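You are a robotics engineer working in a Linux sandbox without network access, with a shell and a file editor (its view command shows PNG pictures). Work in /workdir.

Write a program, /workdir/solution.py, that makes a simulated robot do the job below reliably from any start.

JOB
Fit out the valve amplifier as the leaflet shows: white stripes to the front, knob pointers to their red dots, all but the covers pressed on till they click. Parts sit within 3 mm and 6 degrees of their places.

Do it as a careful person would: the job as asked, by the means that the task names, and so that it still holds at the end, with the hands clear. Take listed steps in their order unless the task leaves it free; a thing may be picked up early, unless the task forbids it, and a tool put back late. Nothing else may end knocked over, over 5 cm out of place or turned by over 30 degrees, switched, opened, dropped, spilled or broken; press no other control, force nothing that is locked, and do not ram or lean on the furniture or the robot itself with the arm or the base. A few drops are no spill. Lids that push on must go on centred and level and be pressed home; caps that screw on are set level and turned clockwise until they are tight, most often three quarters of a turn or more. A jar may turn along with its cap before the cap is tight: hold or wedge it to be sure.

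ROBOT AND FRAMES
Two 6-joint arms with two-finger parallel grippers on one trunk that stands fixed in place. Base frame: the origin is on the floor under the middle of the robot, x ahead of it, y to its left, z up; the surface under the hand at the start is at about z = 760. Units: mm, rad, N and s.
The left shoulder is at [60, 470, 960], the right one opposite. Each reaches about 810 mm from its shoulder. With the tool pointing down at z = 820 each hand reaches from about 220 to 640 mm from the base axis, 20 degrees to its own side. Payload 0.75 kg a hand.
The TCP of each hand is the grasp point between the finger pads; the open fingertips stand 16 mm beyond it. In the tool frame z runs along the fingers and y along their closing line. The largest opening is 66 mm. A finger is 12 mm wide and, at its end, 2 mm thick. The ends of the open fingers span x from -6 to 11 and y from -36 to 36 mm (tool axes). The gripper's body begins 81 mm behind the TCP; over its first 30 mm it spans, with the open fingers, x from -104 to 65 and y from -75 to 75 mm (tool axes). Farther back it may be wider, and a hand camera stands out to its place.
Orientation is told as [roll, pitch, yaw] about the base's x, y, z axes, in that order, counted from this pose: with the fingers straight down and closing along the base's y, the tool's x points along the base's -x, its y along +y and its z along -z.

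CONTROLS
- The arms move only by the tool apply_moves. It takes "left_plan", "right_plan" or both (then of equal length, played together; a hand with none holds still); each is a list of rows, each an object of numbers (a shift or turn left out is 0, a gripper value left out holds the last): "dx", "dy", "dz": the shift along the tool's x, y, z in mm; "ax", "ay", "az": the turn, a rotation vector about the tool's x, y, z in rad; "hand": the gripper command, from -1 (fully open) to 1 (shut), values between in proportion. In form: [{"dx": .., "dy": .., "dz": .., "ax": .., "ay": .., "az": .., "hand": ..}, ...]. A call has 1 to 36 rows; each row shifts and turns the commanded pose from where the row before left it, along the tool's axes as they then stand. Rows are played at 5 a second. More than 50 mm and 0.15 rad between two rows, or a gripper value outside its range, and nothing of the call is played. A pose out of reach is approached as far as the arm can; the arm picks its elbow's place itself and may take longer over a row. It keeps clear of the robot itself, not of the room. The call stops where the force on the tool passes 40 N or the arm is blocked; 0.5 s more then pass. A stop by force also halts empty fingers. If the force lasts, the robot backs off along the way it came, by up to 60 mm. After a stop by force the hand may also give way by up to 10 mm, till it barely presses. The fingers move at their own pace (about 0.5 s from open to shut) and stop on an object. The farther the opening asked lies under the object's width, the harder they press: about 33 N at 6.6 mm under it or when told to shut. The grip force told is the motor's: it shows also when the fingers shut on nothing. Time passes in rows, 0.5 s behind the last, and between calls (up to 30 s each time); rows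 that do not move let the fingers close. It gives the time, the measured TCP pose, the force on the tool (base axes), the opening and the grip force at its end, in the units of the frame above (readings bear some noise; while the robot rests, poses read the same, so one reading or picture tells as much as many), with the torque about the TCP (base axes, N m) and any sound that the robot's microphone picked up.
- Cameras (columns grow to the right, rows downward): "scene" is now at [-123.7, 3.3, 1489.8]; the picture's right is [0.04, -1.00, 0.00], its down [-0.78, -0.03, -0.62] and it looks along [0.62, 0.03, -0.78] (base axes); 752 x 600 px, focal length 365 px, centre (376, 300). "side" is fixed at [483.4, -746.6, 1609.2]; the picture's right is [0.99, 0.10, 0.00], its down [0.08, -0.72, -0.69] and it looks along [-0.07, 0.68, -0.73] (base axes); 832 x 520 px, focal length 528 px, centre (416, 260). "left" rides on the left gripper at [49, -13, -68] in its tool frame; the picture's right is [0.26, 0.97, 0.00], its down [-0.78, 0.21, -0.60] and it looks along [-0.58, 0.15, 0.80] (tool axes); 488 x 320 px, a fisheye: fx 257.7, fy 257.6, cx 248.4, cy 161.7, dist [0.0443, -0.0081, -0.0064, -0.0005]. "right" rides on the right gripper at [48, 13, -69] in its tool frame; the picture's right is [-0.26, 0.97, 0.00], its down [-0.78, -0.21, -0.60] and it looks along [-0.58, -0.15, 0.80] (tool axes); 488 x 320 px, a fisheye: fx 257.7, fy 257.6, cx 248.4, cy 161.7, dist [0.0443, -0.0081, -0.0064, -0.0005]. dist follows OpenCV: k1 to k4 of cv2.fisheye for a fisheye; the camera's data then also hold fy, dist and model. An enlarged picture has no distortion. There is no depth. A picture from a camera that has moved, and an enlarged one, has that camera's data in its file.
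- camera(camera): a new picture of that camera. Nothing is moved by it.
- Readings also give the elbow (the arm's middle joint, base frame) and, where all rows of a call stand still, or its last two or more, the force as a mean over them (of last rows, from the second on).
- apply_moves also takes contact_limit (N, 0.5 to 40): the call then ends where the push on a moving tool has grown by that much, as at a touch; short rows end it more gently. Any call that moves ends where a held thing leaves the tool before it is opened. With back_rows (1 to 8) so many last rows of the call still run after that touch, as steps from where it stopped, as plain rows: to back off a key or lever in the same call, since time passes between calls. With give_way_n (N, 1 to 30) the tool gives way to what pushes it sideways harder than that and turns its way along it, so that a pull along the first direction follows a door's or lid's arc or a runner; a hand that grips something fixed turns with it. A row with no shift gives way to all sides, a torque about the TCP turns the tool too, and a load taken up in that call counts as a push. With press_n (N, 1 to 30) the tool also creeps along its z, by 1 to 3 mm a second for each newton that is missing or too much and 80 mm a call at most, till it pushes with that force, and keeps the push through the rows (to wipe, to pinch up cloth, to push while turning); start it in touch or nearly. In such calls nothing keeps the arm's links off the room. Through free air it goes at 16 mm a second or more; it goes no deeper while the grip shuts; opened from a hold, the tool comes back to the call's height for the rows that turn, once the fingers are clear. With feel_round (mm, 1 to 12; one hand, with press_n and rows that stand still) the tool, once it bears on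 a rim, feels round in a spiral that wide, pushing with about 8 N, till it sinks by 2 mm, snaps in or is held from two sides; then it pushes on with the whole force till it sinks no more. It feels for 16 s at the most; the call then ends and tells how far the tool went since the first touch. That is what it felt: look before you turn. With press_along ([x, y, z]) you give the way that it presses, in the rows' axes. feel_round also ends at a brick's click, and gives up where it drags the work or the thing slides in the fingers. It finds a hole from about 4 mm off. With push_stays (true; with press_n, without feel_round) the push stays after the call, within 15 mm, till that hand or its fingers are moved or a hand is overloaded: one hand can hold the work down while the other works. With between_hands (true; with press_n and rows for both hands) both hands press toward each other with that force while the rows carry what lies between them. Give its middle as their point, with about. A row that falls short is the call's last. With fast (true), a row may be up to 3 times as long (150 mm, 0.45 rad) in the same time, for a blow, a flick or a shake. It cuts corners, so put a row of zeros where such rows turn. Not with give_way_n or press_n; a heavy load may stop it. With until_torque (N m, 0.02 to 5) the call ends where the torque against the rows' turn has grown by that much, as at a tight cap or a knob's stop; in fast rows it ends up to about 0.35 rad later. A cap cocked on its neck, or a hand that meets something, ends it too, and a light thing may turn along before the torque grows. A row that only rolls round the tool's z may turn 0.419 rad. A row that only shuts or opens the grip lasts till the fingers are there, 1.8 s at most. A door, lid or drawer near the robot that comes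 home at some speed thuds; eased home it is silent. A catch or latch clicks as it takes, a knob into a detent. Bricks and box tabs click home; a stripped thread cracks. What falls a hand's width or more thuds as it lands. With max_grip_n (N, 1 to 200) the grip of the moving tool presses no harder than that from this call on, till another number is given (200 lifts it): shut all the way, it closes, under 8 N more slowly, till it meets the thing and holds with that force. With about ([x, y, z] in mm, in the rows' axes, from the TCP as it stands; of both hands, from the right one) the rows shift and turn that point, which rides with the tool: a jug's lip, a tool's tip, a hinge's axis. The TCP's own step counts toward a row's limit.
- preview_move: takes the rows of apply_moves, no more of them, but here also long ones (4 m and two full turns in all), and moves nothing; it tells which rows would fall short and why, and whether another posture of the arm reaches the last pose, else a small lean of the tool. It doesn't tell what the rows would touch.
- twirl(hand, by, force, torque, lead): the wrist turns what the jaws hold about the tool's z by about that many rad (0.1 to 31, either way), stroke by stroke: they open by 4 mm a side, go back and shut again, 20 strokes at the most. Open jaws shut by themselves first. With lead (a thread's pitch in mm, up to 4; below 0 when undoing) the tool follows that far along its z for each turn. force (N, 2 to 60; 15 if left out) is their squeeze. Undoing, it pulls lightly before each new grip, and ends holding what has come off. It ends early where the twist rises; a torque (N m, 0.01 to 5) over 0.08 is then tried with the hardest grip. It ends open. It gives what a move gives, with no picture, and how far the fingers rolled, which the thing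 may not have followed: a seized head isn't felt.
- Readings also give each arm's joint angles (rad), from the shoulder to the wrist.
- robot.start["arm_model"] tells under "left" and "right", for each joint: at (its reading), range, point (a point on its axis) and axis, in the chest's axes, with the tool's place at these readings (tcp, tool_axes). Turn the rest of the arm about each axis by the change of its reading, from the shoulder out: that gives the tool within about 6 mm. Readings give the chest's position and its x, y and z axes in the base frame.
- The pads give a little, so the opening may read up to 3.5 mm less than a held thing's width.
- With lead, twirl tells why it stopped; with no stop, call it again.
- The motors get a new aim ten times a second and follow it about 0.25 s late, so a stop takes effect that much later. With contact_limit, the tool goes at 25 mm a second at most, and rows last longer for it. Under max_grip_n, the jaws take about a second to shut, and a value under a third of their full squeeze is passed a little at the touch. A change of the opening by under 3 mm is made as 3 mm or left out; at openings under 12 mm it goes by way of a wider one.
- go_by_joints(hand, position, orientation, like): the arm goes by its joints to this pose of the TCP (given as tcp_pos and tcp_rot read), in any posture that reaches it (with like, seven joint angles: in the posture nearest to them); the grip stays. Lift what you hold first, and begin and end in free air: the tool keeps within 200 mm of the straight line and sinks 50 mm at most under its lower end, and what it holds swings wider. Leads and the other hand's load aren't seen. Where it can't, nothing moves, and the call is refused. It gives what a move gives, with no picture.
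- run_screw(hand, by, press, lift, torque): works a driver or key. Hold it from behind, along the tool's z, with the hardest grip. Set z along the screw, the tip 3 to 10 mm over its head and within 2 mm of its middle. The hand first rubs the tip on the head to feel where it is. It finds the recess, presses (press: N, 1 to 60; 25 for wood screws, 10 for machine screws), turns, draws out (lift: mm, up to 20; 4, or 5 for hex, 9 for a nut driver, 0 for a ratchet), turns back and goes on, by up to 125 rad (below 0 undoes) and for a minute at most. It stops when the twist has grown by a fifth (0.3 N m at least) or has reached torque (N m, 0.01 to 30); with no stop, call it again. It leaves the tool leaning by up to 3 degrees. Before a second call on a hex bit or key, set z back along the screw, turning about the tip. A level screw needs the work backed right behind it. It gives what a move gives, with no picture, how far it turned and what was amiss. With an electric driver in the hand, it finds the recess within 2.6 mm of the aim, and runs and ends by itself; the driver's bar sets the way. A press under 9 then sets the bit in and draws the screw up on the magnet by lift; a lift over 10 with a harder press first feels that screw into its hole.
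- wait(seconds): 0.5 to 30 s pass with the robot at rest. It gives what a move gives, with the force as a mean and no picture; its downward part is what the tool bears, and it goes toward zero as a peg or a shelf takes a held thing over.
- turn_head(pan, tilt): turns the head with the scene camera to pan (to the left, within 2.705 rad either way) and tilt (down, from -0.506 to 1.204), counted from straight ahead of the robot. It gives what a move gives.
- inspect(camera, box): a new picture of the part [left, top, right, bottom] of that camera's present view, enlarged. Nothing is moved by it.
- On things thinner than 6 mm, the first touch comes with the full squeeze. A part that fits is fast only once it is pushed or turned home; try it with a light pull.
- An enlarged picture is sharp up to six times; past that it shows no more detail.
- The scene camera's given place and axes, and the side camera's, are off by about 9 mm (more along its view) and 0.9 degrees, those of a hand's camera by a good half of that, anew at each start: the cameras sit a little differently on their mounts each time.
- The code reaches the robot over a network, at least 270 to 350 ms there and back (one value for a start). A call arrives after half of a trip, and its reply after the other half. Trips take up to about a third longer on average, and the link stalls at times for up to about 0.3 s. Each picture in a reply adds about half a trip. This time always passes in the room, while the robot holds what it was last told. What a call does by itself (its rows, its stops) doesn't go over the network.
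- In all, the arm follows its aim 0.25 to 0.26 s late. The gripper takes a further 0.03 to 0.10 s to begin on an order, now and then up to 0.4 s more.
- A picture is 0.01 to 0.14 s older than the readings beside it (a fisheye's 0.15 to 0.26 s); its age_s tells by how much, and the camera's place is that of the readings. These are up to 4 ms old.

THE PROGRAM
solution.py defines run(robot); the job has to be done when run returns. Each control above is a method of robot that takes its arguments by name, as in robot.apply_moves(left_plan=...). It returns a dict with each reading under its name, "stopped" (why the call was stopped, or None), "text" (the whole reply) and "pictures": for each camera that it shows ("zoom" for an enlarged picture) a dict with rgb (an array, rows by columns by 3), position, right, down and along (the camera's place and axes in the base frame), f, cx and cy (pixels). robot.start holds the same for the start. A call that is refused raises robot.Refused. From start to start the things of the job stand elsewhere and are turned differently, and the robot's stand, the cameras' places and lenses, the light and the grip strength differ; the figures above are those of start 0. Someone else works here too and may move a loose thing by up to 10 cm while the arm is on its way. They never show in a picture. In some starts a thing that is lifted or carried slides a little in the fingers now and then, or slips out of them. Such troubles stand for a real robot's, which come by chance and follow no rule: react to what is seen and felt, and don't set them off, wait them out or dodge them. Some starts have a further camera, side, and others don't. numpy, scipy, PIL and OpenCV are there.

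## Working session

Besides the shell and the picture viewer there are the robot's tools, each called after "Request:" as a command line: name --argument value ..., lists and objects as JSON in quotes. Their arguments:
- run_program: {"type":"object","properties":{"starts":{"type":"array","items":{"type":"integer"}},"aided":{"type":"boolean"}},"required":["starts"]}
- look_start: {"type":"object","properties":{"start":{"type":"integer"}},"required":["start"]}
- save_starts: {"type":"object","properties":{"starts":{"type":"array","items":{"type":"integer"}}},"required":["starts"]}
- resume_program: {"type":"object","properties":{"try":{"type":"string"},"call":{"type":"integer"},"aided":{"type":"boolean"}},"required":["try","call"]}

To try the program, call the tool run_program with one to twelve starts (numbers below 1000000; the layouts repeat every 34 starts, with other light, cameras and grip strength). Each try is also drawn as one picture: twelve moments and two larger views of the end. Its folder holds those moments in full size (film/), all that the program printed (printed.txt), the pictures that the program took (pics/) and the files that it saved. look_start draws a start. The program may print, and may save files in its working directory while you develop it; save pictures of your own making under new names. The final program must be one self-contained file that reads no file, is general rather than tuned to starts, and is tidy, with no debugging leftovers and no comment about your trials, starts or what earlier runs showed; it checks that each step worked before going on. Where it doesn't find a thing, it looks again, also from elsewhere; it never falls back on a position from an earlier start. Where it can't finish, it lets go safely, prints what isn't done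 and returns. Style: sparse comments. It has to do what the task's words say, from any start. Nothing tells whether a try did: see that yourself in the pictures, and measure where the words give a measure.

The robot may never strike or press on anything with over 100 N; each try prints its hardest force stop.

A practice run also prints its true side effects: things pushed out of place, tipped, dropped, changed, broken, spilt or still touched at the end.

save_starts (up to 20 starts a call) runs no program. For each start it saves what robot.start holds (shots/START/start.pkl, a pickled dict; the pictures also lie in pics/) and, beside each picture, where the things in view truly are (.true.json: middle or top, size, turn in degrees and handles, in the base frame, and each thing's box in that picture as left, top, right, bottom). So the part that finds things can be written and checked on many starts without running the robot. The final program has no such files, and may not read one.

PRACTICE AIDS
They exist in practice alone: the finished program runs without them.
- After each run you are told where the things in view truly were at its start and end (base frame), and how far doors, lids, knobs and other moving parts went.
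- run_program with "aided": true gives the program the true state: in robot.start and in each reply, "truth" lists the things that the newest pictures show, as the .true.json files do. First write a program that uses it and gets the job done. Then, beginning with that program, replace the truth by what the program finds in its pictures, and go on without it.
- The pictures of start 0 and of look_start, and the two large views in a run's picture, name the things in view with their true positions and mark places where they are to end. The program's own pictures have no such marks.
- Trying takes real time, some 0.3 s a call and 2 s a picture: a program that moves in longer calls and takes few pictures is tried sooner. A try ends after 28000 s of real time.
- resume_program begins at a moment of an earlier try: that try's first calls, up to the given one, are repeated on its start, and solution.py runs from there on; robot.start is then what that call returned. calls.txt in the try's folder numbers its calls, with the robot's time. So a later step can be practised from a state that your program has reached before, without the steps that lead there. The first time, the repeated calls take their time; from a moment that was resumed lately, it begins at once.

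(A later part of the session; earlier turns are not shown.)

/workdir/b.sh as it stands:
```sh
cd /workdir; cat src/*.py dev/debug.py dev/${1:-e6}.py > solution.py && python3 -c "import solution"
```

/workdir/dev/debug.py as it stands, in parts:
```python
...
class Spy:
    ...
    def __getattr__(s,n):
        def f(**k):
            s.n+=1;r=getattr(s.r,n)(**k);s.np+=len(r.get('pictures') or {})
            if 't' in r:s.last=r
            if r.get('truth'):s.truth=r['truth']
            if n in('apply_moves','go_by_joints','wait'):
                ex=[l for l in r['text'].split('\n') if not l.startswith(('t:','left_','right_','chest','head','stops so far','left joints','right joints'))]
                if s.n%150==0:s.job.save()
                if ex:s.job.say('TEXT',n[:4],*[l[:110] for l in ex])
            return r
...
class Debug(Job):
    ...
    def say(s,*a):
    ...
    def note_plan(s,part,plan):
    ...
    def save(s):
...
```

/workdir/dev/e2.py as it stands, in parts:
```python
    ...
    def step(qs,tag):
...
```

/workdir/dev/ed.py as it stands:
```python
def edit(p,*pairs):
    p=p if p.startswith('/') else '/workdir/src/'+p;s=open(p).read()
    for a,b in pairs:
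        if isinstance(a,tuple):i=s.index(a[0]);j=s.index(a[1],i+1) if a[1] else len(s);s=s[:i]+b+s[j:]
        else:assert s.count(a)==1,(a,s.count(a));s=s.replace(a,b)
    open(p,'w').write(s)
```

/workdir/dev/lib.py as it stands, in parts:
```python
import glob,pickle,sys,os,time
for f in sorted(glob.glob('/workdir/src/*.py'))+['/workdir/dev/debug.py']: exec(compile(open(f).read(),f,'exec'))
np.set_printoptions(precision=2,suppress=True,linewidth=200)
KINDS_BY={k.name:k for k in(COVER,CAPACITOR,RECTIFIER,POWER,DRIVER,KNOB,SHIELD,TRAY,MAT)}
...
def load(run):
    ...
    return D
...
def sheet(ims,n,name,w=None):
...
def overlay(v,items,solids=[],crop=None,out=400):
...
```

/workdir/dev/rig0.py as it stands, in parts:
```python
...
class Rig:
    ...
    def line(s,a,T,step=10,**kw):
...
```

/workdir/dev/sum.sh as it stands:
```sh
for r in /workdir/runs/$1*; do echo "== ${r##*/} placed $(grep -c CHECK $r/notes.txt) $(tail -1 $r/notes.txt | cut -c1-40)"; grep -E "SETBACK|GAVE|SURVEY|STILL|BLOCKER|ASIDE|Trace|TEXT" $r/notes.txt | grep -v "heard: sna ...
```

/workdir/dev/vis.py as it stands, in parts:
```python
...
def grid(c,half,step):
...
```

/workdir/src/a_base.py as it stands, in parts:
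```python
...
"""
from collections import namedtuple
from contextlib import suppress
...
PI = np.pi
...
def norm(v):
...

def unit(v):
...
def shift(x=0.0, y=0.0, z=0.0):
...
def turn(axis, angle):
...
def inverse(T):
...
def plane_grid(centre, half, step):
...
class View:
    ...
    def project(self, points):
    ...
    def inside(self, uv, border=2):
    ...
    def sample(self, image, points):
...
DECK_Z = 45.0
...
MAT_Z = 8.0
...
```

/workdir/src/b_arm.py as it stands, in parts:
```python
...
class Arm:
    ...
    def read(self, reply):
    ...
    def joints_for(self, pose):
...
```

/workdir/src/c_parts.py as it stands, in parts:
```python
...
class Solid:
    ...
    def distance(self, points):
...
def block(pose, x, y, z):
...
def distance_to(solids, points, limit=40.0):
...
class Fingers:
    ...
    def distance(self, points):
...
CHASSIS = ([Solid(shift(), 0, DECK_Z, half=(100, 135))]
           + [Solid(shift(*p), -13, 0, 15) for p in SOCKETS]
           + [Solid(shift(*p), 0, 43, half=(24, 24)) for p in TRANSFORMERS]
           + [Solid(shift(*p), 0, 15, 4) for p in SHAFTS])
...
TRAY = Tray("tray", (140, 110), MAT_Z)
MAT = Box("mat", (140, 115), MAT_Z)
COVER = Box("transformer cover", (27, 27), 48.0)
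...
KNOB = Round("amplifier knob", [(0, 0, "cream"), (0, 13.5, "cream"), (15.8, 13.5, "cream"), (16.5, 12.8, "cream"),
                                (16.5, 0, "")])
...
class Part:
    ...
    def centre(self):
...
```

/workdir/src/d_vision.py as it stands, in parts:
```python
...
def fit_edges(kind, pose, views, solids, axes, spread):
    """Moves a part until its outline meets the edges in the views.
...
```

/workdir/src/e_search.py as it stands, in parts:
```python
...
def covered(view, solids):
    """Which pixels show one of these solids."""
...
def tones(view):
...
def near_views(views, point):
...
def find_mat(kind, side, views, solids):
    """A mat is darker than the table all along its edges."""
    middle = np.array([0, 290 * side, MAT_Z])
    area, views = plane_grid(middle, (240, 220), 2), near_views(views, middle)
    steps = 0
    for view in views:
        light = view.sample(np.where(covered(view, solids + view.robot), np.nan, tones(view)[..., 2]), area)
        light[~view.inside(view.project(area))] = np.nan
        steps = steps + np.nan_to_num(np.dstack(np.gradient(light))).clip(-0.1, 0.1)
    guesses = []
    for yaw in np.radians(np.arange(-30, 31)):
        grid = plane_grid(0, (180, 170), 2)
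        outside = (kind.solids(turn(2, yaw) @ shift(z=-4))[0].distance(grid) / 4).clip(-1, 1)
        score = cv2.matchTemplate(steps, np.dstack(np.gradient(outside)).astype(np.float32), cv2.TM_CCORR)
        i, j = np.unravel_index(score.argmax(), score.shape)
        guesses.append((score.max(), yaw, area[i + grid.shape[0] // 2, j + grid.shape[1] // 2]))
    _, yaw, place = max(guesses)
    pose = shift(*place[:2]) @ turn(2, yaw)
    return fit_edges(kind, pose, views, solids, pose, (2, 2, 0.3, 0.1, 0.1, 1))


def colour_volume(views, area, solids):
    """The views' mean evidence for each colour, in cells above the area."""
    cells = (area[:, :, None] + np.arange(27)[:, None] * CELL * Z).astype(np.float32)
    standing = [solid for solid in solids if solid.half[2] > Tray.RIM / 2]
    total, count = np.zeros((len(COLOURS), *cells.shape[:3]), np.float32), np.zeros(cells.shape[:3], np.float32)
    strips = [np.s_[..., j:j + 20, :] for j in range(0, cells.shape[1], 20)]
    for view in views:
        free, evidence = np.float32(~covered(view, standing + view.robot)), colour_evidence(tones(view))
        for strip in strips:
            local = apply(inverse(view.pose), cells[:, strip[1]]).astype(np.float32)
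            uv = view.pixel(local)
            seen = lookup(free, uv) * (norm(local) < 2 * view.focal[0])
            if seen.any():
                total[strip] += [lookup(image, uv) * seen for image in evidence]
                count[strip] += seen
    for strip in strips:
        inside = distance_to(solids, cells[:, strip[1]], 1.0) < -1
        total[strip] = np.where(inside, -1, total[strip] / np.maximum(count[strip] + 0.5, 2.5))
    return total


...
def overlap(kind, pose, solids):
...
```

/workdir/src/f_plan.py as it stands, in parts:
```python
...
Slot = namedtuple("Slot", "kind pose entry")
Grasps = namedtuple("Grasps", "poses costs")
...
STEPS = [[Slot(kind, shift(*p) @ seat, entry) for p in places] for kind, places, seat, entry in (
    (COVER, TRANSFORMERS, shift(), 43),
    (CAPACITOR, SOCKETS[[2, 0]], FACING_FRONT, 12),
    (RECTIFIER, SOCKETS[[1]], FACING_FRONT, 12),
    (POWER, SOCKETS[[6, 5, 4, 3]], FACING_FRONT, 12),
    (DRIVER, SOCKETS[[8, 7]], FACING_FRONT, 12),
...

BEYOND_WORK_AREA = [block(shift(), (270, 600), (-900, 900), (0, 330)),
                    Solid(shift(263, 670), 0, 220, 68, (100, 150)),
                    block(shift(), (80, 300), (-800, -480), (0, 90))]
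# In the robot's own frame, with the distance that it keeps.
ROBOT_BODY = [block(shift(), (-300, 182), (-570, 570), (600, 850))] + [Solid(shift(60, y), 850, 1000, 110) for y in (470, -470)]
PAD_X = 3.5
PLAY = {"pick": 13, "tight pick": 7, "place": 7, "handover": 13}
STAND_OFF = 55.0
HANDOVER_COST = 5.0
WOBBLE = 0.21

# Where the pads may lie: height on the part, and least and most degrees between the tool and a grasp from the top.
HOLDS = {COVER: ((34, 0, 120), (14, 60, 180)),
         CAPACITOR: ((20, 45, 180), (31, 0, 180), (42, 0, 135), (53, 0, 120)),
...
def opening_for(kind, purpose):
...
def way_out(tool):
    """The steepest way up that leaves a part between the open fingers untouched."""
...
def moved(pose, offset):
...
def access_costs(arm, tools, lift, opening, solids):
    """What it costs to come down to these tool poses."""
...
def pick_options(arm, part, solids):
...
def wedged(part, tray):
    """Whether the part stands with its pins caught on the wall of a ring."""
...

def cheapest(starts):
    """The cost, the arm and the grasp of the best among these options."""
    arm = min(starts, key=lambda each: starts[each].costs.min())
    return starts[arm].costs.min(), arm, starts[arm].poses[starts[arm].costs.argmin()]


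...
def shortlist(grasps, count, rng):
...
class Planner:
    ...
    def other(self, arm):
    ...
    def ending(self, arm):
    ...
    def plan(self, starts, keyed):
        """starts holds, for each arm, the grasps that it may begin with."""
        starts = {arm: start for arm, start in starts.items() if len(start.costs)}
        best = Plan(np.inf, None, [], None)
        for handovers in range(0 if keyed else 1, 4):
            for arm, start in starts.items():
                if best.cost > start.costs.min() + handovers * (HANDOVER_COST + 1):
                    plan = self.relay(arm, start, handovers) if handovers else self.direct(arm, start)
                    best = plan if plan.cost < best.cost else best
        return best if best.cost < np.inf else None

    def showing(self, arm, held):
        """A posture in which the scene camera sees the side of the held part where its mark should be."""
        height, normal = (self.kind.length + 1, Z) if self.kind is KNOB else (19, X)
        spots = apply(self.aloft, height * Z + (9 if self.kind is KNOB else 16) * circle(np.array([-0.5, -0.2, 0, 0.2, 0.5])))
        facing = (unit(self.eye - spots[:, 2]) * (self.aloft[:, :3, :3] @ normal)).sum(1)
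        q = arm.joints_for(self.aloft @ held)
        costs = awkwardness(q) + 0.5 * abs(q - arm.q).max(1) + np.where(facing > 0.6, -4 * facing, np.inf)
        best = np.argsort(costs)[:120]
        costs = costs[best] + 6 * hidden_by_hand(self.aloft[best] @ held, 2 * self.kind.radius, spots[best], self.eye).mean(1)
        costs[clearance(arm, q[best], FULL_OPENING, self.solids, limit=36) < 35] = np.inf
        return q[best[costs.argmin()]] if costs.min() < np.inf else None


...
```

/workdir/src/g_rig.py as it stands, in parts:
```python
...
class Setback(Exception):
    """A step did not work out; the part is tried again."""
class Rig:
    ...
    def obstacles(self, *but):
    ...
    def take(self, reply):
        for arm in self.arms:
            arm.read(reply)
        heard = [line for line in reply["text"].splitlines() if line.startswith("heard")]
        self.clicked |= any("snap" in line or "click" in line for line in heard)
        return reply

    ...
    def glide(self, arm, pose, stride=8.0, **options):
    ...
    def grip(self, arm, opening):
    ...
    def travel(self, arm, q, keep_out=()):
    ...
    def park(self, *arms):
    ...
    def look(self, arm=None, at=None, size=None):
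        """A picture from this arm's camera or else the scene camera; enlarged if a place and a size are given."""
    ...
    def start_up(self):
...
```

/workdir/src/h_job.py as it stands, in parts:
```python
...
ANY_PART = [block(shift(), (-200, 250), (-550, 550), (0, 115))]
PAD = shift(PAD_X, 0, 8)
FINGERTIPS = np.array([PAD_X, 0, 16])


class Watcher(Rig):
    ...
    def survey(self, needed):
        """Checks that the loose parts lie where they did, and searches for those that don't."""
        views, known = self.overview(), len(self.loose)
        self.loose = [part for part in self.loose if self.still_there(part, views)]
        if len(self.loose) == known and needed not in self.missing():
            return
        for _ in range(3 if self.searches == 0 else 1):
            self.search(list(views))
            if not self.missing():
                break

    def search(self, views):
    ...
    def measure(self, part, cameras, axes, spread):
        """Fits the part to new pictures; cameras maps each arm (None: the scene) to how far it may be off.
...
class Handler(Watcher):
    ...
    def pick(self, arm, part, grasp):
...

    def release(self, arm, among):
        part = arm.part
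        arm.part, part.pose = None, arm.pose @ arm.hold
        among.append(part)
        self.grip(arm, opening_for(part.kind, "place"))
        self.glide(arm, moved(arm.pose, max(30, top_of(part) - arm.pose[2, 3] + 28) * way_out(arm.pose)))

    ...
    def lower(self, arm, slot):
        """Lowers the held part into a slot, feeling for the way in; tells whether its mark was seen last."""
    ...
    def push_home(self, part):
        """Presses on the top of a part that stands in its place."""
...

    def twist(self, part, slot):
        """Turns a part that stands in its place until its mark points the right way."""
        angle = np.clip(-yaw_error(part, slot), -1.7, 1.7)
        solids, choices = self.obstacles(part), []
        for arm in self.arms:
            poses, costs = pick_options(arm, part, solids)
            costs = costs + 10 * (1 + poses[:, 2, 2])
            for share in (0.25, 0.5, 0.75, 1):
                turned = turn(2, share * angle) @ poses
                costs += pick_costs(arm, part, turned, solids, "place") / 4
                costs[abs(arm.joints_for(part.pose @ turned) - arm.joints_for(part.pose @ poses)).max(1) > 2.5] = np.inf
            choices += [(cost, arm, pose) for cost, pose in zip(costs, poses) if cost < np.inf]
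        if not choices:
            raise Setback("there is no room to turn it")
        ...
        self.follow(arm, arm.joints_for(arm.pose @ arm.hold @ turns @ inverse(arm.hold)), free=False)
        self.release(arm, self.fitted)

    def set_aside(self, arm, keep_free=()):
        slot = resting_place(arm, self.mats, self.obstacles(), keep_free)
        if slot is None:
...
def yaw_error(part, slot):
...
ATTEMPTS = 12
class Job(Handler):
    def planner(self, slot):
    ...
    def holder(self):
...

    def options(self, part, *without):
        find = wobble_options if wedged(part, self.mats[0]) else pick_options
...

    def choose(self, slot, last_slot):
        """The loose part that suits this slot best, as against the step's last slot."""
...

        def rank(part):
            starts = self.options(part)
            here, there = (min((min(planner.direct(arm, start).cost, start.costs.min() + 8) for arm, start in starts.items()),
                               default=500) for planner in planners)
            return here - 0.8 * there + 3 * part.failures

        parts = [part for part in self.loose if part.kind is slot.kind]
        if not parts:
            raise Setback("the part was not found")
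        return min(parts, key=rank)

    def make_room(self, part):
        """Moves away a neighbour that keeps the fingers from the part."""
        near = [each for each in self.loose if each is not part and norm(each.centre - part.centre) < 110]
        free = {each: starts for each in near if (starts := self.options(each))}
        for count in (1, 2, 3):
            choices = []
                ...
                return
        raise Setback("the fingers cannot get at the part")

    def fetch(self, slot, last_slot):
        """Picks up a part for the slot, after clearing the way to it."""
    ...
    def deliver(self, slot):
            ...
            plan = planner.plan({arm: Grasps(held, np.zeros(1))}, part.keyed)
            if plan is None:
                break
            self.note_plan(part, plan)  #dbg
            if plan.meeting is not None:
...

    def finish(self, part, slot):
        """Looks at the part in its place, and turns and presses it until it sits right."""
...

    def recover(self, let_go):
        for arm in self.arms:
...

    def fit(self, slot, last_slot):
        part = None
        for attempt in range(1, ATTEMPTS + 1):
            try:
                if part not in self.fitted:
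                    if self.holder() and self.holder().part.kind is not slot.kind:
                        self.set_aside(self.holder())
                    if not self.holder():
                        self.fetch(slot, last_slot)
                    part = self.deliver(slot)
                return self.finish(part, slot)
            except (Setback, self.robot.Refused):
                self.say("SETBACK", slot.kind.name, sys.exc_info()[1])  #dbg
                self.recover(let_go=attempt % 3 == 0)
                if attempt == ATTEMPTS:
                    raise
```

```bash
cd /workdir && cp -r src /tmp/src029 && cat > /tmp/e.py <<'E'
exec(open('dev/ed.py').read())
edit('f_plan.py',
('''BEYOND_WORK_AREA = [block(shift(), (270, 600), (-900, 900), (0, 330)),
''','''BEYOND_WORK_AREA = [block(shift(), (270, 600), (-900, 900), (0, 330)),
                    block(shift(), (-800, 600), (700, 900), (0, 900)),
'''),
('''WOBBLE = 0.21
''','''WOBBLE = 0.21
RUN_UP = 20.0
STOPOVERS = (shift(-132, np.arange(-100, 101, 25))[:, None] @ turn(2, np.arange(24) * PI / 12)).reshape(-1, 4, 4)
'''),
('''def cheapest(starts):''','''def shove_way(part, end):
    """The shift along its axis that brings one end (1: top, -1: foot) of a lying part clear of the chassis."""
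    way = end * unit(part.pose[:3, 2] * [1, 1, 0])
    steps = np.arange(16, 260, 2)[:, None] * way
    return steps[np.argmax(distance_to(CHASSIS, part.centre + way * part.kind.length / 2 + steps, 60.0) > 46 - 3 * end)]


def shove_options(arm, part, solids):
    """Poses of the shut fingers, in a lying part's frame, from which they can slide it along its axis."""
    side, lean, yaw = np.random.default_rng(0).uniform(0, [2 * PI, 0.7, 2 * PI], (1200, 3)).T
    tools = turn(2, side) @ turn(1, lean) @ turn(2, yaw) @ turn(1, PI) @ shift(*-FINGERTIPS)
    options = []
    for end in (1, -1):
        way = shove_way(part, end)
        starts = moved(tools, part.centre - unit(way) * (part.kind.length / 2 + RUN_UP) - 4 * Z)
        costs = access_costs(arm, starts, 40, 0, solids + part.solids())
        costs[(starts[:, :3, 2] @ unit(way) < -0.1) | ((part.centre + way)[0] < -125)] = np.inf
        for share in np.linspace(0, 1, int(norm(way) / 15) + 3)[1:]:
            open_ = costs < np.inf
            passing = moved(starts[open_], share * (way + RUN_UP * unit(way)))
            costs[open_] = np.maximum(costs[open_], access_costs(arm, passing, 40, 0, solids))
            if overlap(part.kind, moved(part.pose, share * way), solids) > 5:
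                costs[:] = np.inf
        costs += 3 * lean + norm(way) / 60 - unit(way)[0]
        options.append((inverse(part.pose) @ starts[costs < np.inf], costs[costs < np.inf]))
    return Grasps(*map(np.concatenate, zip(*options)))


def cheapest(starts):'''),
('''PAD_X = 3.5
''','''PAD_X = 3.5
PAD = shift(PAD_X, 0, 8)
FINGERTIPS = np.array([PAD_X, 0, 16])
'''),
('''    def showing(self, arm, held):''','''    def stopover(self, arm, held):
        """The cost and the place of standing the held part in front of the chassis, to take it up anew."""
        opening, onward = opening_for(self.kind, "pick"), np.full(len(STOPOVERS), np.inf)
        for taker in self.arms:
            poses, costs = shortlist(self.ending(taker), 12, self.rng)
            for pose, cost in zip(poses, costs):
                onward = np.minimum(onward, cost + access_costs(taker, STOPOVERS @ pose, 40, opening, self.solids))
        costs = onward + access_costs(arm, STOPOVERS @ held, 40, opening, self.solids) + abs(STOPOVERS[:, 1, 3]) / 200
        costs[distance_to(self.solids, STOPOVERS[:, :3, 3] + MAT_Z * Z) < self.kind.radius + 8] = np.inf
        return costs.min() + HANDOVER_COST, Slot(self.kind, STOPOVERS[costs.argmin()], 0)

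    def showing(self, arm, held):'''))
edit('g_rig.py',
('''        heard = [line for line in reply["text"].splitlines() if line.startswith("heard")]
        self.clicked |= any("snap" in line or "click" in line for line in heard)
''','''        heard = " ".join(line for line in reply["text"].splitlines() if line.startswith("heard"))
        if sounds := re.findall("snap|click|pop", heard):
            self.clicked = sounds[-1] != "pop"
'''))
edit('a_base.py',('from collections import','import re\nfrom collections import'))
edit('h_job.py',
('''PAD = shift(PAD_X, 0, 8)
FINGERTIPS = np.array([PAD_X, 0, 16])
''',''),
('''    def release(self, arm, among):''','''    def shove(self, arm, part, start):
        """Slides a lying part along its axis with the shut fingers."""
        tool, way = part.pose @ start, shove_way(part, 1 if start[2, 3] < part.kind.length / 2 else -1)
        self.park(self.other(arm))
        self.grip(arm, 0)
        self.travel(arm, arm.joints_for(moved(tool, 50 * way_out(tool))))
        if self.glide(arm, tool, 6, free=False, contact_limit=18):
            self.glide(arm, moved(tool, way + (RUN_UP - 5) * unit(way)), 4, free=False, contact_limit=18)
        gone = (arm.pose - tool)[:3, 3] @ unit(way)
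        self.say("SHOVE", part.kind.name, part.centre, way, gone, tool[:3, 2], tool[:3, 1], arm.force)  #dbg
        part.pose = moved(part.pose, max(gone - (RUN_UP - 5), 0) * unit(way))
        part.failures = 0
        self.glide(arm, moved(tool, max(gone - 12, 0) * unit(way)), 4)
        self.glide(arm, moved(arm.pose, 45 * way_out(tool)))

    def release(self, arm, among):'''),
('''    def twist(self, part, slot):
        """Turns a part that stands in its place until its mark points the right way."""
        angle = np.clip(-yaw_error(part, slot), -1.7, 1.7)
''','''    def twist(self, part, angle):
        """Turns a part that stands in its place about its axis."""
'''),
(('''    def options(self, part, *without):''','''    def choose('''),'''    def cornered(self, part):
        """Whether the part lies so close to the chassis that it has to be slid out first."""
        if part.upright or part.centre[2] > DECK_Z or distance_to(CHASSIS, part.centre) > part.kind.radius + 16:
            return False
        solids = self.obstacles(*self.loose)
        return part.failures > 1 or all(pick_options(arm, part, solids).costs.min(initial=np.inf) > 14 for arm in self.arms)

    def options(self, part, *without):
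        find = wobble_options if wedged(part, self.mats[0]) else shove_options if self.cornered(part) else pick_options
        return {arm: start for arm in self.arms if len((start := find(arm, part, self.obstacles(part, *without))).costs)}

'''),
('''        free = {each: starts for each in near if (starts := self.options(each))}
''','''        free = {each: starts for each in near if not self.cornered(each) and (starts := self.options(each))}
'''),
(('''            starts = self.options(part)
            if plan := self.planner''','''        raise Setback("the fingers cannot get at the part")

    def deliver'''),'''            starts = self.options(part)
            if not starts:
                self.make_room(part)
                continue
            _, arm, grasp = cheapest(starts)
            if self.cornered(part):
                self.shove(arm, part, grasp)
                continue
            if part.kind is not KNOB and (plan := self.planner(slot).plan(starts, part.keyed)):
                self.note_plan(part, plan)  #dbg
                arm, grasp = plan.arm, plan.grasps[0]
            return self.pick(arm, part, grasp)
'''))
E
python3 /tmp/e.py; grep -n "def deliver" -A75 src/h_job.py | head -5
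```

```text
430:    def deliver(self, slot):
431-        """Brings the held part into the slot, from hand to hand where it has to be held another way."""
432-        planner, part = self.planner(slot), self.holder().part
433-        for _ in range(6):
434-            arm = self.holder()
```

```bash
cd /workdir && cat > /tmp/e.py <<'E'
exec(open('dev/ed.py').read())
edit('h_job.py',
('''            if part.kind is not KNOB and (plan := self.planner(slot).plan(starts, part.keyed)):
''','''            plan = self.planner(slot).plan(starts, part.keyed)
            if plan.cost < (14 if part.kind is KNOB else np.inf):
'''),
('''        """Brings the held part into the slot, from hand to hand where it has to be held another way."""
''','''        """Brings the held part into the slot, or puts it down where that is the way to a better grasp."""
'''),
('''            if plan is None:
                break
''','''            if part.kind is KNOB and part.keyed and plan.cost > 10:
                cost, spot = planner.stopover(arm, held[0])
                if cost < plan.cost:
                    self.say("STOPOVER", cost, plan.cost, spot.pose[:3, 3])  #dbg
                    self.lower(arm, spot)
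                    return self.release(arm, self.loose)
            if plan.cost == np.inf:
                break
'''),
('''            self.release(arm, self.fitted)
            return part
        raise Setback("no way to its place was found")
''','''            return self.release(arm, self.fitted)
        self.set_aside(self.holder())
'''),
(('''        for _ in range(6):
            self.park(*self.arms)''','''    def recover('''),'''        twists = 0
        for _ in range(7):
            self.park(*self.arms)
            part.pose = slot.pose @ turn(2, yaw_error(part, slot))
            marked = self.measure(part, {None: 0.1}, slot.pose, (0.4, 0.4, 2, 0.5, 0.5, 1))
            offset, error = (part.pose - slot.pose)[:3, 3], yaw_error(part, slot)
            self.say("CHECK", part.kind.name, marked, self.clicked, offset, np.degrees(error))  #dbg
            if marked is None or norm(offset[:2]) > 3:
                self.fitted.remove(part)
                raise Setback("the part is not in its place")
            if not marked or abs(error) > np.radians(3 + 0.5 * min(twists, 3)):
                # The joints and pads give, so a small turn that had no effect is made larger.
                self.twist(part, -np.clip(error + np.sign(error) * 0.025 * twists, -1.7, 1.7))
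                twists += abs(error) < 0.15
            elif offset[2] > 2 or not (self.clicked or part.kind is COVER):
                self.push_home(part)
            else:
                return
        raise Setback("the part does not sit right")

'''),
(('''    def fit(self, slot, last_slot):''',None),'''    def fit(self, slot, last_slot):
        part, trouble = None, "no way to its place was found"
        for attempt in range(1, ATTEMPTS + 1):
            try:
                if part not in self.fitted:
                    if self.holder() and self.holder().part.kind is not slot.kind:
                        self.set_aside(self.holder())
                    if not self.holder():
                        self.fetch(slot, last_slot)
                    part = self.holder().part
                    self.deliver(slot)
                if part in self.fitted:
                    return self.finish(part, slot)
            except (Setback, self.robot.Refused) as setback:
                trouble = str(setback)
                self.say("SETBACK", slot.kind.name, trouble)  #dbg
                self.recover(let_go=attempt % 3 == 0)
        raise Setback(f"{slot.kind.name}: {trouble}")

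    def stand_back(self):
        """Puts down what is still held and takes both hands away from the work."""
        self.recover(let_go=True)
        for arm in self.arms:
            with suppress(Setback, self.robot.Refused):
                self.park(arm)


def run(robot):
    job = Job(robot)
    undone = [(slot, step[-1]) for step in STEPS for slot in step]
    try:
        job.start_up()
        while undone:
            job.fit(*undone[0])
            del undone[0]
    except (Setback, robot.Refused) as setback:
        print(f"Stopped ({setback}). Not fitted: {', '.join(slot.kind.name for slot, _ in undone)}.")
    job.stand_back()
'''))
edit('f_plan.py',('        return best if best.cost < np.inf else None\n','        return best\n'))
edit('/workdir/dev/debug.py',("'stops so far',","'stops so far','hardest press',"))
E
python3 /tmp/e.py; cat > /tmp/a.py <<'E'
exec(open('/workdir/dev/lib.py').read())
class J(Job):
    def __init__(s,D,S):
        s.arms=D['A'];s.rng=np.random.default_rng(0)
        s.loose=[Part(KINDS_BY[n],T) for n,T in S['loose']];s.fitted=[Part(KINDS_BY[n],T) for n,T in S['fitted']];s.mats=[Part(k,T) for k,T in zip((TRAY,MAT),S['mats'])]
    def say(s,*a):print(*a)
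for run,i,steps in (('029_start7',-1,4),('029_start14',-1,3),('029_start19',0,2),('029_start25',2,2)):
    D=load(run);j=J(D,D['surveys'][i])
    j.fitted=[Part(sl.kind,sl.pose) for st in STEPS[:steps] for sl in st];done={p.kind for p in j.fitted}
    j.loose=[p for p in j.loose if p.kind not in done]
    for p in j.loose:
        if abs(p.centre[1])<175:
            t=time.process_time();print(run,p.kind.name,p.centre,j.cornered(p),[pick_options(a,p,j.obstacles(*j.loose)).costs.min(initial=99) for a in j.arms])
            st=j.options(p);print('  ',{a.name:(len(g.costs),g.costs.min().round(1)) for a,g in st.items()},time.process_time()-t)
            if st and j.cornered(p):
              for end in (1,-1):
                g=[(c,a,T) for a,G in st.items() for T,c in zip(*G) if (T[2,3]<p.kind.length/2)==(end>0)]
                if not g:continue
                c,a,T=min(g,key=lambda x:x[0]);w=shove_way(p,end);T=p.pose@T;q=Part(p.kind,moved(p.pose,w))
                print('  end',end,round(c,1),a.name,w,'z',T[:3,2],'y',T[:3,1],'after',[(len(g.costs),g.costs.min(initial=99).round(1)) for g in (pick_options(a,q,j.obstacles(p)) for a in j.arms)])
E
python3 /tmp/a.py
```

```text
029_start7 driver valve [-43.7  150.74  16.28] True [np.float64(99.0), np.float64(99.0)]
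   {'left': (112, np.float64(3.0))} 16.040401036000002
  end 1 3.2 left [-67.98  -1.81  -0.  ] z [-0.1  -0.35 -0.93] y [-0.96  0.28 -0.  ] after [(16, np.float64(1.7)), (0, np.float64(99.0))]
  end -1 3.0 left [159.94   4.25   0.  ] z [-0.02 -0.34 -0.94] y [ 0.96 -0.28  0.09] after [(1, np.float64(11.4)), (0, np.float64(99.0))]
029_start14 power valve [-25.04 151.8   15.09] True [np.float64(99.0), np.float64(99.0)]
   {'left': (37, np.float64(3.5))} 11.178217826000001
  end 1 5.8 left [124.    -0.52  -0.  ] z [ 0.17 -0.25 -0.95] y [ 0.98 -0.    0.18] after [(0, np.float64(99.0)), (0, np.float64(99.0))]
  end -1 3.5 left [-80.     0.34   0.  ] z [-0.06 -0.36 -0.93] y [ 0.9   0.38 -0.21] after [(119, np.float64(1.6)), (0, np.float64(99.0))]
029_start19 rectifier valve [ 67.38 152.37  17.42] True [np.float64(99.0), np.float64(99.0)]
   {} 10.556224346
029_start25 rectifier valve [115.71 151.74  17.31] False [np.float64(0.885809413782212), np.float64(99.0)]
   {'left': (13, np.float64(0.9))} 1.7858735099999947
```

```bash
cd /workdir && cat > /tmp/e.py <<'E'
exec(open('dev/ed.py').read())
edit('f_plan.py',
('''        costs += 3 * lean + norm(way) / 60 - unit(way)[0]
''','''        if costs.min() < np.inf:
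            afterward = pick_options(arm, Part(part.kind, moved(part.pose, way)), solids).costs.min(initial=20)
            costs += 3 * lean + norm(way) / 60 + afterward
'''),('(1200, 3)','(800, 3)'))
E
python3 /tmp/e.py; cat > dev/j.py <<'E'
exec(open('/workdir/dev/lib.py').read())
class J(Job):
    def __init__(s,D,S):
        s.arms=D['A'];s.rng=np.random.default_rng(0)
        s.loose=[Part(KINDS_BY[n],T) for n,T in S['loose']];s.fitted=[Part(KINDS_BY[n],T) for n,T in S['fitted']];s.mats=[Part(k,T) for k,T in zip((TRAY,MAT),S['mats'])]
    def say(s,*a):print(*a)
    def upto(j,steps):
        j.fitted=[Part(sl.kind,sl.pose) for st in STEPS[:steps] for sl in st];done={p.kind for p in j.fitted}
        j.loose=[p for p in j.loose if p.kind not in done]
E
cat > /tmp/a.py <<'E'
exec(open('/workdir/dev/j.py').read())
for run,i,steps in (('029_start19',0,2),):
    D=load(run);j=J(D,D['surveys'][i]);j.upto(steps)
    p=[p for p in j.loose if abs(p.centre[1])<175][0]
    near=[e for e in j.loose if e is not p and e.centre[1]>0]
    for e in near:print(e.kind.name,e.centre,norm(e.centre-p.centre))
    for wo in [near]+[[e] for e in near if e.centre[1]<240]:
            st=j.options(p,*wo);print('  ',{a.name:(len(g.costs),g.costs.min().round(1)) for a,g in st.items()})
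            for end in (1,-1):
                g=[(c,a,T) for a,G in st.items() for T,c in zip(*G) if (T[2,3]<p.kind.length/2)==(end>0)]
                if not g:continue
                c,a,T=min(g,key=lambda x:x[0]);w=shove_way(p,end);T=p.pose@T;q=Part(p.kind,moved(p.pose,w))
                print('  end',end,round(c,1),a.name,w,'z',T[:3,2],'y',T[:3,1],'after',[(len(g.costs),g.costs.min(initial=99).round(1)) for g in (pick_options(a,q,j.obstacles(p,*wo)) for a in j.arms)])
E
python3 /tmp/a.py
```

```text
power valve [ -0.03 280.12  51.88] 148.49551452631087
power valve [ 94.87 280.17  52.03] 135.22945400732434
power valve [ -0.04 207.81  51.97] 93.87504040381451
power valve [-95.79 352.12  52.19] 260.25461361859675
driver valve [-95.2  207.9   40.05] 173.28948635095733
driver valve [ -0.15 352.25  39.97] 212.17945486523422
   {'left': (118, np.float64(4.0))}
  end 1 4.6 left [-161.97   -3.15    0.  ] z [ 0.09 -0.24 -0.97] y [-0.01  0.97 -0.24] after [(27, np.float64(1.1)), (3, np.float64(7.1))]
  end -1 4.0 left [31.99  0.62 -0.  ] z [ 0.09 -0.24 -0.97] y [-0.01  0.97 -0.24] after [(7, np.float64(2.7)), (0, np.float64(99.0))]
   {'left': (30, np.float64(4.0))}
  end 1 4.6 left [-161.97   -3.15    0.  ] z [ 0.09 -0.24 -0.97] y [-0.01  0.97 -0.24] after [(19, np.float64(1.1)), (3, np.float64(7.1))]
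  end -1 4.0 left [31.99  0.62 -0.  ] z [ 0.09 -0.24 -0.97] y [-0.01  0.97 -0.24] after [(7, np.float64(2.7)), (0, np.float64(99.0))]
   {}
```

```bash
cd /workdir && grep -E "SURVEY|SETBACK|STILL|BLOCK" runs/029_start25/notes.txt | cut -c1-120 | head; cat > /tmp/a.py <<'E'
exec(open('/workdir/dev/j.py').read())
D=load('029_start25');ims=[]
for S in D['surveys'][:3]:
    j=J(D,S);v=D['log'][S['views'][0]]['v']
    ims.append(overlay(v,[(p.kind,p.pose) for p in j.loose],[],(np.array([0,270,40.]),330),520))
    print([(p.kind.name[:5],*p.centre.round().astype(int).tolist()) for p in j.loose if p.centre[1]>0])
ims[1]=overlay(v,[],[],(np.array([-70,340,30.]),140),520)
sheet(ims,3,'a.png')
E
python3 /tmp/a.py
```

```text
[212|97] SURVEY missing power valve min 0.22 mats [ -1.2 302. -0. ] [ 9.8 -278.6 -2.4]
[372|117] SURVEY missing power valve min 0.22 mats [ -2.8 295.9 0.2] [ 10.3 -278.4 -2.4]
[492|132] SURVEY missing min 0.22 mats [ -2.6 279.7 0.1] [ 10.1 -278.8 -2.4]
[537|133] SETBACK transformer cover the part sits in the hand otherwise than planned
[619|134] STILL? power valve [ 92.1 279.9 50.1] 0.58 122 4.28
[619|134] STILL? capacitor [119.1 373.1 21.2] 0.58 106 4.1
[686|136] STILL? power valve [ 92.1 279.9 50.1] 0.58 122 4.28
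[858|140] STILL? power valve [ 92.1 279.9 50.1] 0.59 122 4.35
[1016|144] STILL? power valve [ 92.1 279.9 50.1] 0.57 122 4.32
[1185|148] STILL? power valve [ 92.1 279.9 50.1] 0.57 122 4.32
[('power', -2, 281, 51), ('power', -2, 208, 50), ('power', 92, 280, 50), ('capac', -56, 264, 22), ('drive', -2, 352, 39), ('recti', 116, 152, 17), ('drive', -97, 208, 40), ('capac', 119, 373, 21)]
[('power', -2, 281, 51), ('power', -2, 208, 50), ('power', 92, 280, 50), ('capac', -56, 264, 22), ('drive', -2, 352, 39), ('recti', 116, 152, 17), ('drive', -97, 208, 40), ('capac', 119, 373, 21)]
[('power', -2, 281, 51), ('power', -2, 208, 50), ('power', 92, 280, 50), ('capac', -56, 264, 22), ('drive', -2, 352, 39), ('recti', 116, 152, 17), ('drive', -97, 208, 40), ('capac', 119, 373, 21), ('power', -79, 329, 23)]
```

View /workdir/v/a.png

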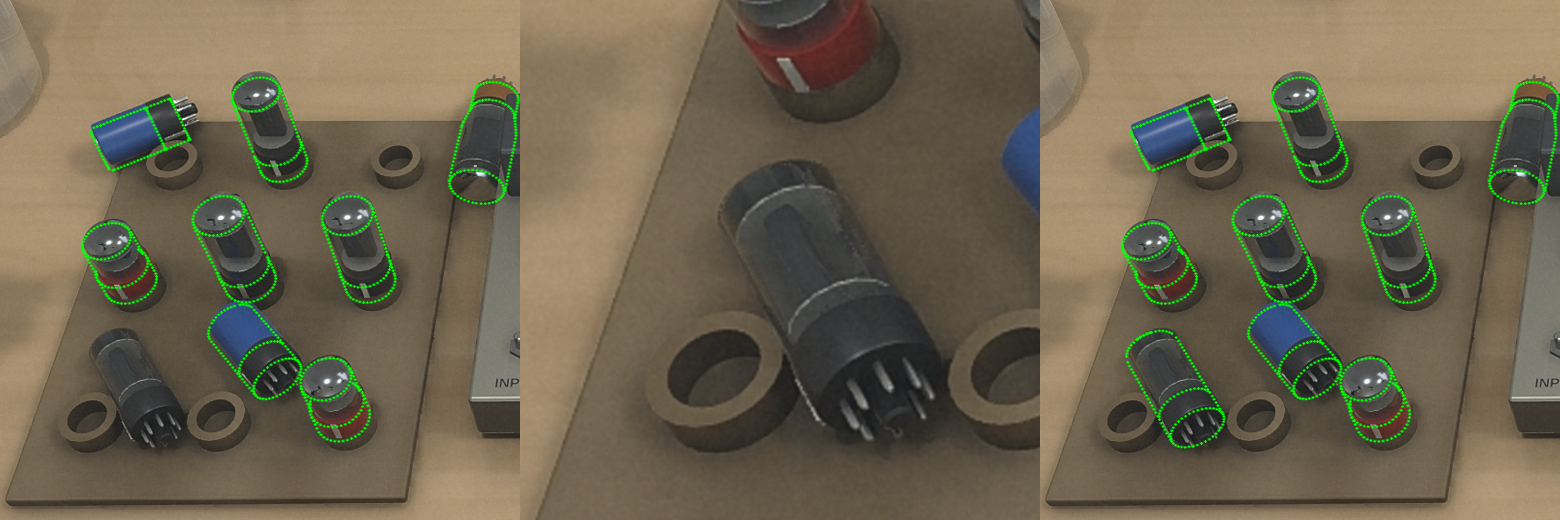

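```bash
cd /workdir && cat > /tmp/a.py <<'E'
exec(open('/workdir/dev/j.py').read())
D=load('029_start25');S=D['surveys'][0];views=[D['log'][i]['v'] for i in S['views']]
kind,side,solids=TRAY,1,CHASSIS
middle = np.array([0, 290 * side, MAT_Z])
area, views = plane_grid(middle, (240, 220), 2), near_views(views, middle)
steps = 0;ims=[]
for view in views:
    light = view.sample(np.where(covered(view, solids + view.robot), np.nan, tones(view)[..., 2]), area)
    light[~view.inside(view.project(area))] = np.nan
    ims.append(np.repeat((np.nan_to_num(light)*120+100)[::-1,::-1,None],3,2))
    steps = steps + np.nan_to_num(np.dstack(np.gradient(light))).clip(-0.1, 0.1)
ims.append(np.dstack([steps*300+128,0*steps[...,0]+128])[::-1,::-1])
sheet(ims,5,'a.png')
for T in (S['mats'][0],D['surveys'][2]['mats'][0]):
    f=fit_edges(kind,T,views,solids,T,(2,2,.3,.1,.1,1));print(f.pose[:3,3],f.share,f.count)
E
python3 /tmp/a.py
```

```text
[ -1.4  306.28  -0.15] 0.09916624203014572 3594
[ -2.02 280.22  -0.2 ] 0.23052041776664361 3614
```

View /workdir/v/a.png

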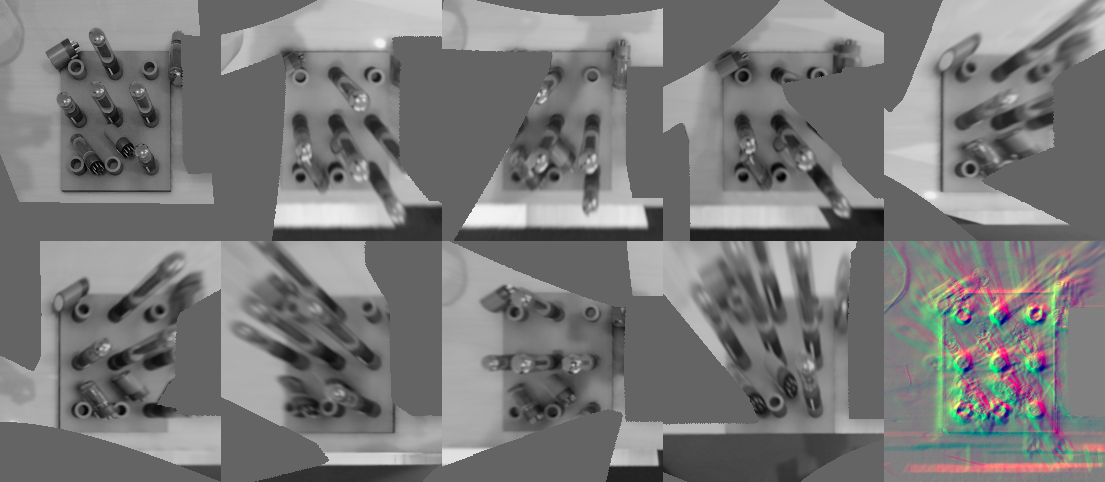

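```bash
cd /workdir && cat > /tmp/e.py <<'E'
exec(open('dev/ed.py').read())
edit('e_search.py',
(('''    guesses = []
    for yaw in np.radians(np.arange(-30, 31)):''','''def colour_volume'''),'''    grid, yaws, scores = plane_grid(0, (180, 170), 2), np.radians(np.arange(-30, 31)), []
    for yaw in yaws:
        outside = (kind.solids(turn(2, yaw) @ shift(z=-4))[0].distance(grid) / 4).clip(-1, 1)
        scores.append(cv2.matchTemplate(steps, np.dstack(np.gradient(outside)).astype(np.float32), cv2.TM_CCORR))
    k, i, j = np.unravel_index(np.argmax(scores), np.shape(scores))
    rough = shift(*area[i + grid.shape[0] // 2, j + grid.shape[1] // 2, :2]) @ turn(2, yaws[k])

    def refine(pose):
        return fit_edges(kind, pose, views, solids, pose, (2.5, 2.5, 0.3, 0.1, 0.1, 1.2))

    for axis in (Y, X):
        fits = [refine(rough @ shift(*step * axis)) for step in range(-27, 28, 9)]
        rough = max(fits, key=lambda fit: fit.share).pose
    return refine(rough)


'''))
E
python3 /tmp/e.py; cat > /tmp/a.py <<'E'
exec(open('/workdir/dev/j.py').read())
for r in sorted(glob.glob('/workdir/runs/029_*'))+sorted(glob.glob('/workdir/runs/025_*')):
    try:D=load(os.path.basename(r))
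    except Exception as e:continue
    for S in D['surveys'][:1 if '25' not in r[-2:] else 2]:
        views=[D['log'][i]['v'] for i in S['views']];o=[];t=time.process_time()
        for kind,side,T in zip((TRAY,MAT),(1,-1),S['mats']):
            f=find_mat(kind,side,views,CHASSIS);o+=[f.pose[:2,3].round(1),np.degrees(np.arctan2(f.pose[1,0],f.pose[0,0])).round(1),(f.pose-T)[:2,3].round(1),round(f.share,2),'|']
        print(r[-11:],*o,round(time.process_time()-t));tones.cache_clear()
E
python3 /tmp/a.py
```

```text
/029_start1 [ 17.9 301.4] -3.6 [0.1 0. ] 0.3 | [   0.6 -285.1] 0.0 [-0. -0.] 0.54 | 22
029_start10 [ 31.2 282. ] 1.7 [ 0.1 -0.1] 0.27 | [   8.1 -294.4] -11.0 [ 0.  -0.5] 0.53 | 22
029_start14 [ -0.6 280.1] -0.0 [ 0.1 -0.2] 0.29 | [   8.6 -289.5] 1.0 [ 7.8 -0.6] 0.52 | 20
029_start19 [  0.  279.9] 0.0 [-0.3  0.2] 0.28 | [  -0.  -302.5] -0.5 [-0.1  0.1] 0.62 | 21
029_start23 [ -1.7 280.5] 4.7 [ 0.2 -0.1] 0.28 | [   7.3 -292.2] 0.2 [-0.   0.1] 0.56 | 20
029_start25 [ -2.  280.2] 0.1 [ -0.8 -21.8] 0.23 | [   9.8 -278.5] -2.4 [-0.   0.1] 0.56 | 22
029_start25 [ -2.5 280.4] -0.0 [  0.3 -15.5] 0.22 | [  10.2 -278.3] -2.4 [-0.1  0.1] 0.59 | 17
/029_start3 [  4.3 273. ] 2.5 [-0. -0.] 0.24 | [   3.7 -295.2] 0.7 [0.1 0. ] 0.53 | 23
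/029_start4 [ -0.1 291.1] -0.1 [-0.1 -0.1] 0.28 | [   1.8 -284.8] -0.0 [-0.1  0.1] 0.59 | 21
/029_start7 [  3.6 289. ] -3.2 [-0.1 -0. ] 0.29 | [   6.9 -273.4] 3.0 [-0.   0.1] 0.58 | 19
/029_start9 [ 13.9 270.8] 1.9 [-0.1  0.1] 0.26 | [  -2.7 -283.4] -1.6 [-0.1  0. ] 0.53 | 21
025_start13 [  2.6 277.2] 5.1 [0.  0.1] 0.25 | [   3.1 -266.1] -0.6 [-0.1  1.3] 0.59 | 19
/025_start2 [  3.  290.6] -3.6 [0. 0.] 0.25 | [  12.5 -280.2] -3.3 [ 0.1 -0. ] 0.58 | 23
/025_start6 [  8.8 273.2] 2.8 [ 0.  -0.1] 0.26 | [   0.  -285.3] -0.0 [-0.1  0. ] 0.58 | 20
/025_start8 [ -2.4 291.3] 2.0 [0.1 0. ] 0.25 | [  -1.7 -276. ] 1.6 [-0. -0.] 0.6 | 22
```

```bash
cd /workdir && cat > /tmp/e.py <<'E'
exec(open('dev/ed.py').read())
edit('e_search.py',('    for axis in (Y, X):\n        fits','    for axis in (Y, X) if kind is TRAY else ():\n        fits'))
edit('h_job.py',('            self.search(list(views))','            self.search(views + [self.look(None, 30 * Z, 380)])'))
E
python3 /tmp/e.py; cat > dev/e6.py <<'E'
ATTEMPTS=7
def run(robot):
    s=Debug(robot)
    try:
        s.start_up();done=[]
        for step in STEPS:
            for slot in step:
                if s.robot.last['t']>3600:return
                try:s.fit(slot,step[-1]);done.append((s.fitted[-1],slot))
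                except Setback as e:
                    s.say('GAVE UP',e);s.stand_back()
                    if s.holder():return
        s.stand_back()
        for part,slot in done:
            keep=part.pose;m=s.measure(part,{None:.1},slot.pose,(0.4,0.4,2,0.5,0.5,1))
            s.say('FINAL',part.kind.name,m,(part.pose-slot.pose)[:3,3],np.degrees(yaw_error(part,slot)));part.pose=keep
    except Exception:s.say(traceback.format_exc())
    finally:s.save()
E
sed -i 's/SETBACK|GAVE|SURVEY|STILL|/SETBACK|GAVE|SURVEY|SHOVE|STOPOVER|/' dev/sum.sh; sh b.sh
df -h /workdir | tail -1; du -sh runs
```

```text
/dev/vda        252G  4.5G   77G   6% /
2.8G	runs
```

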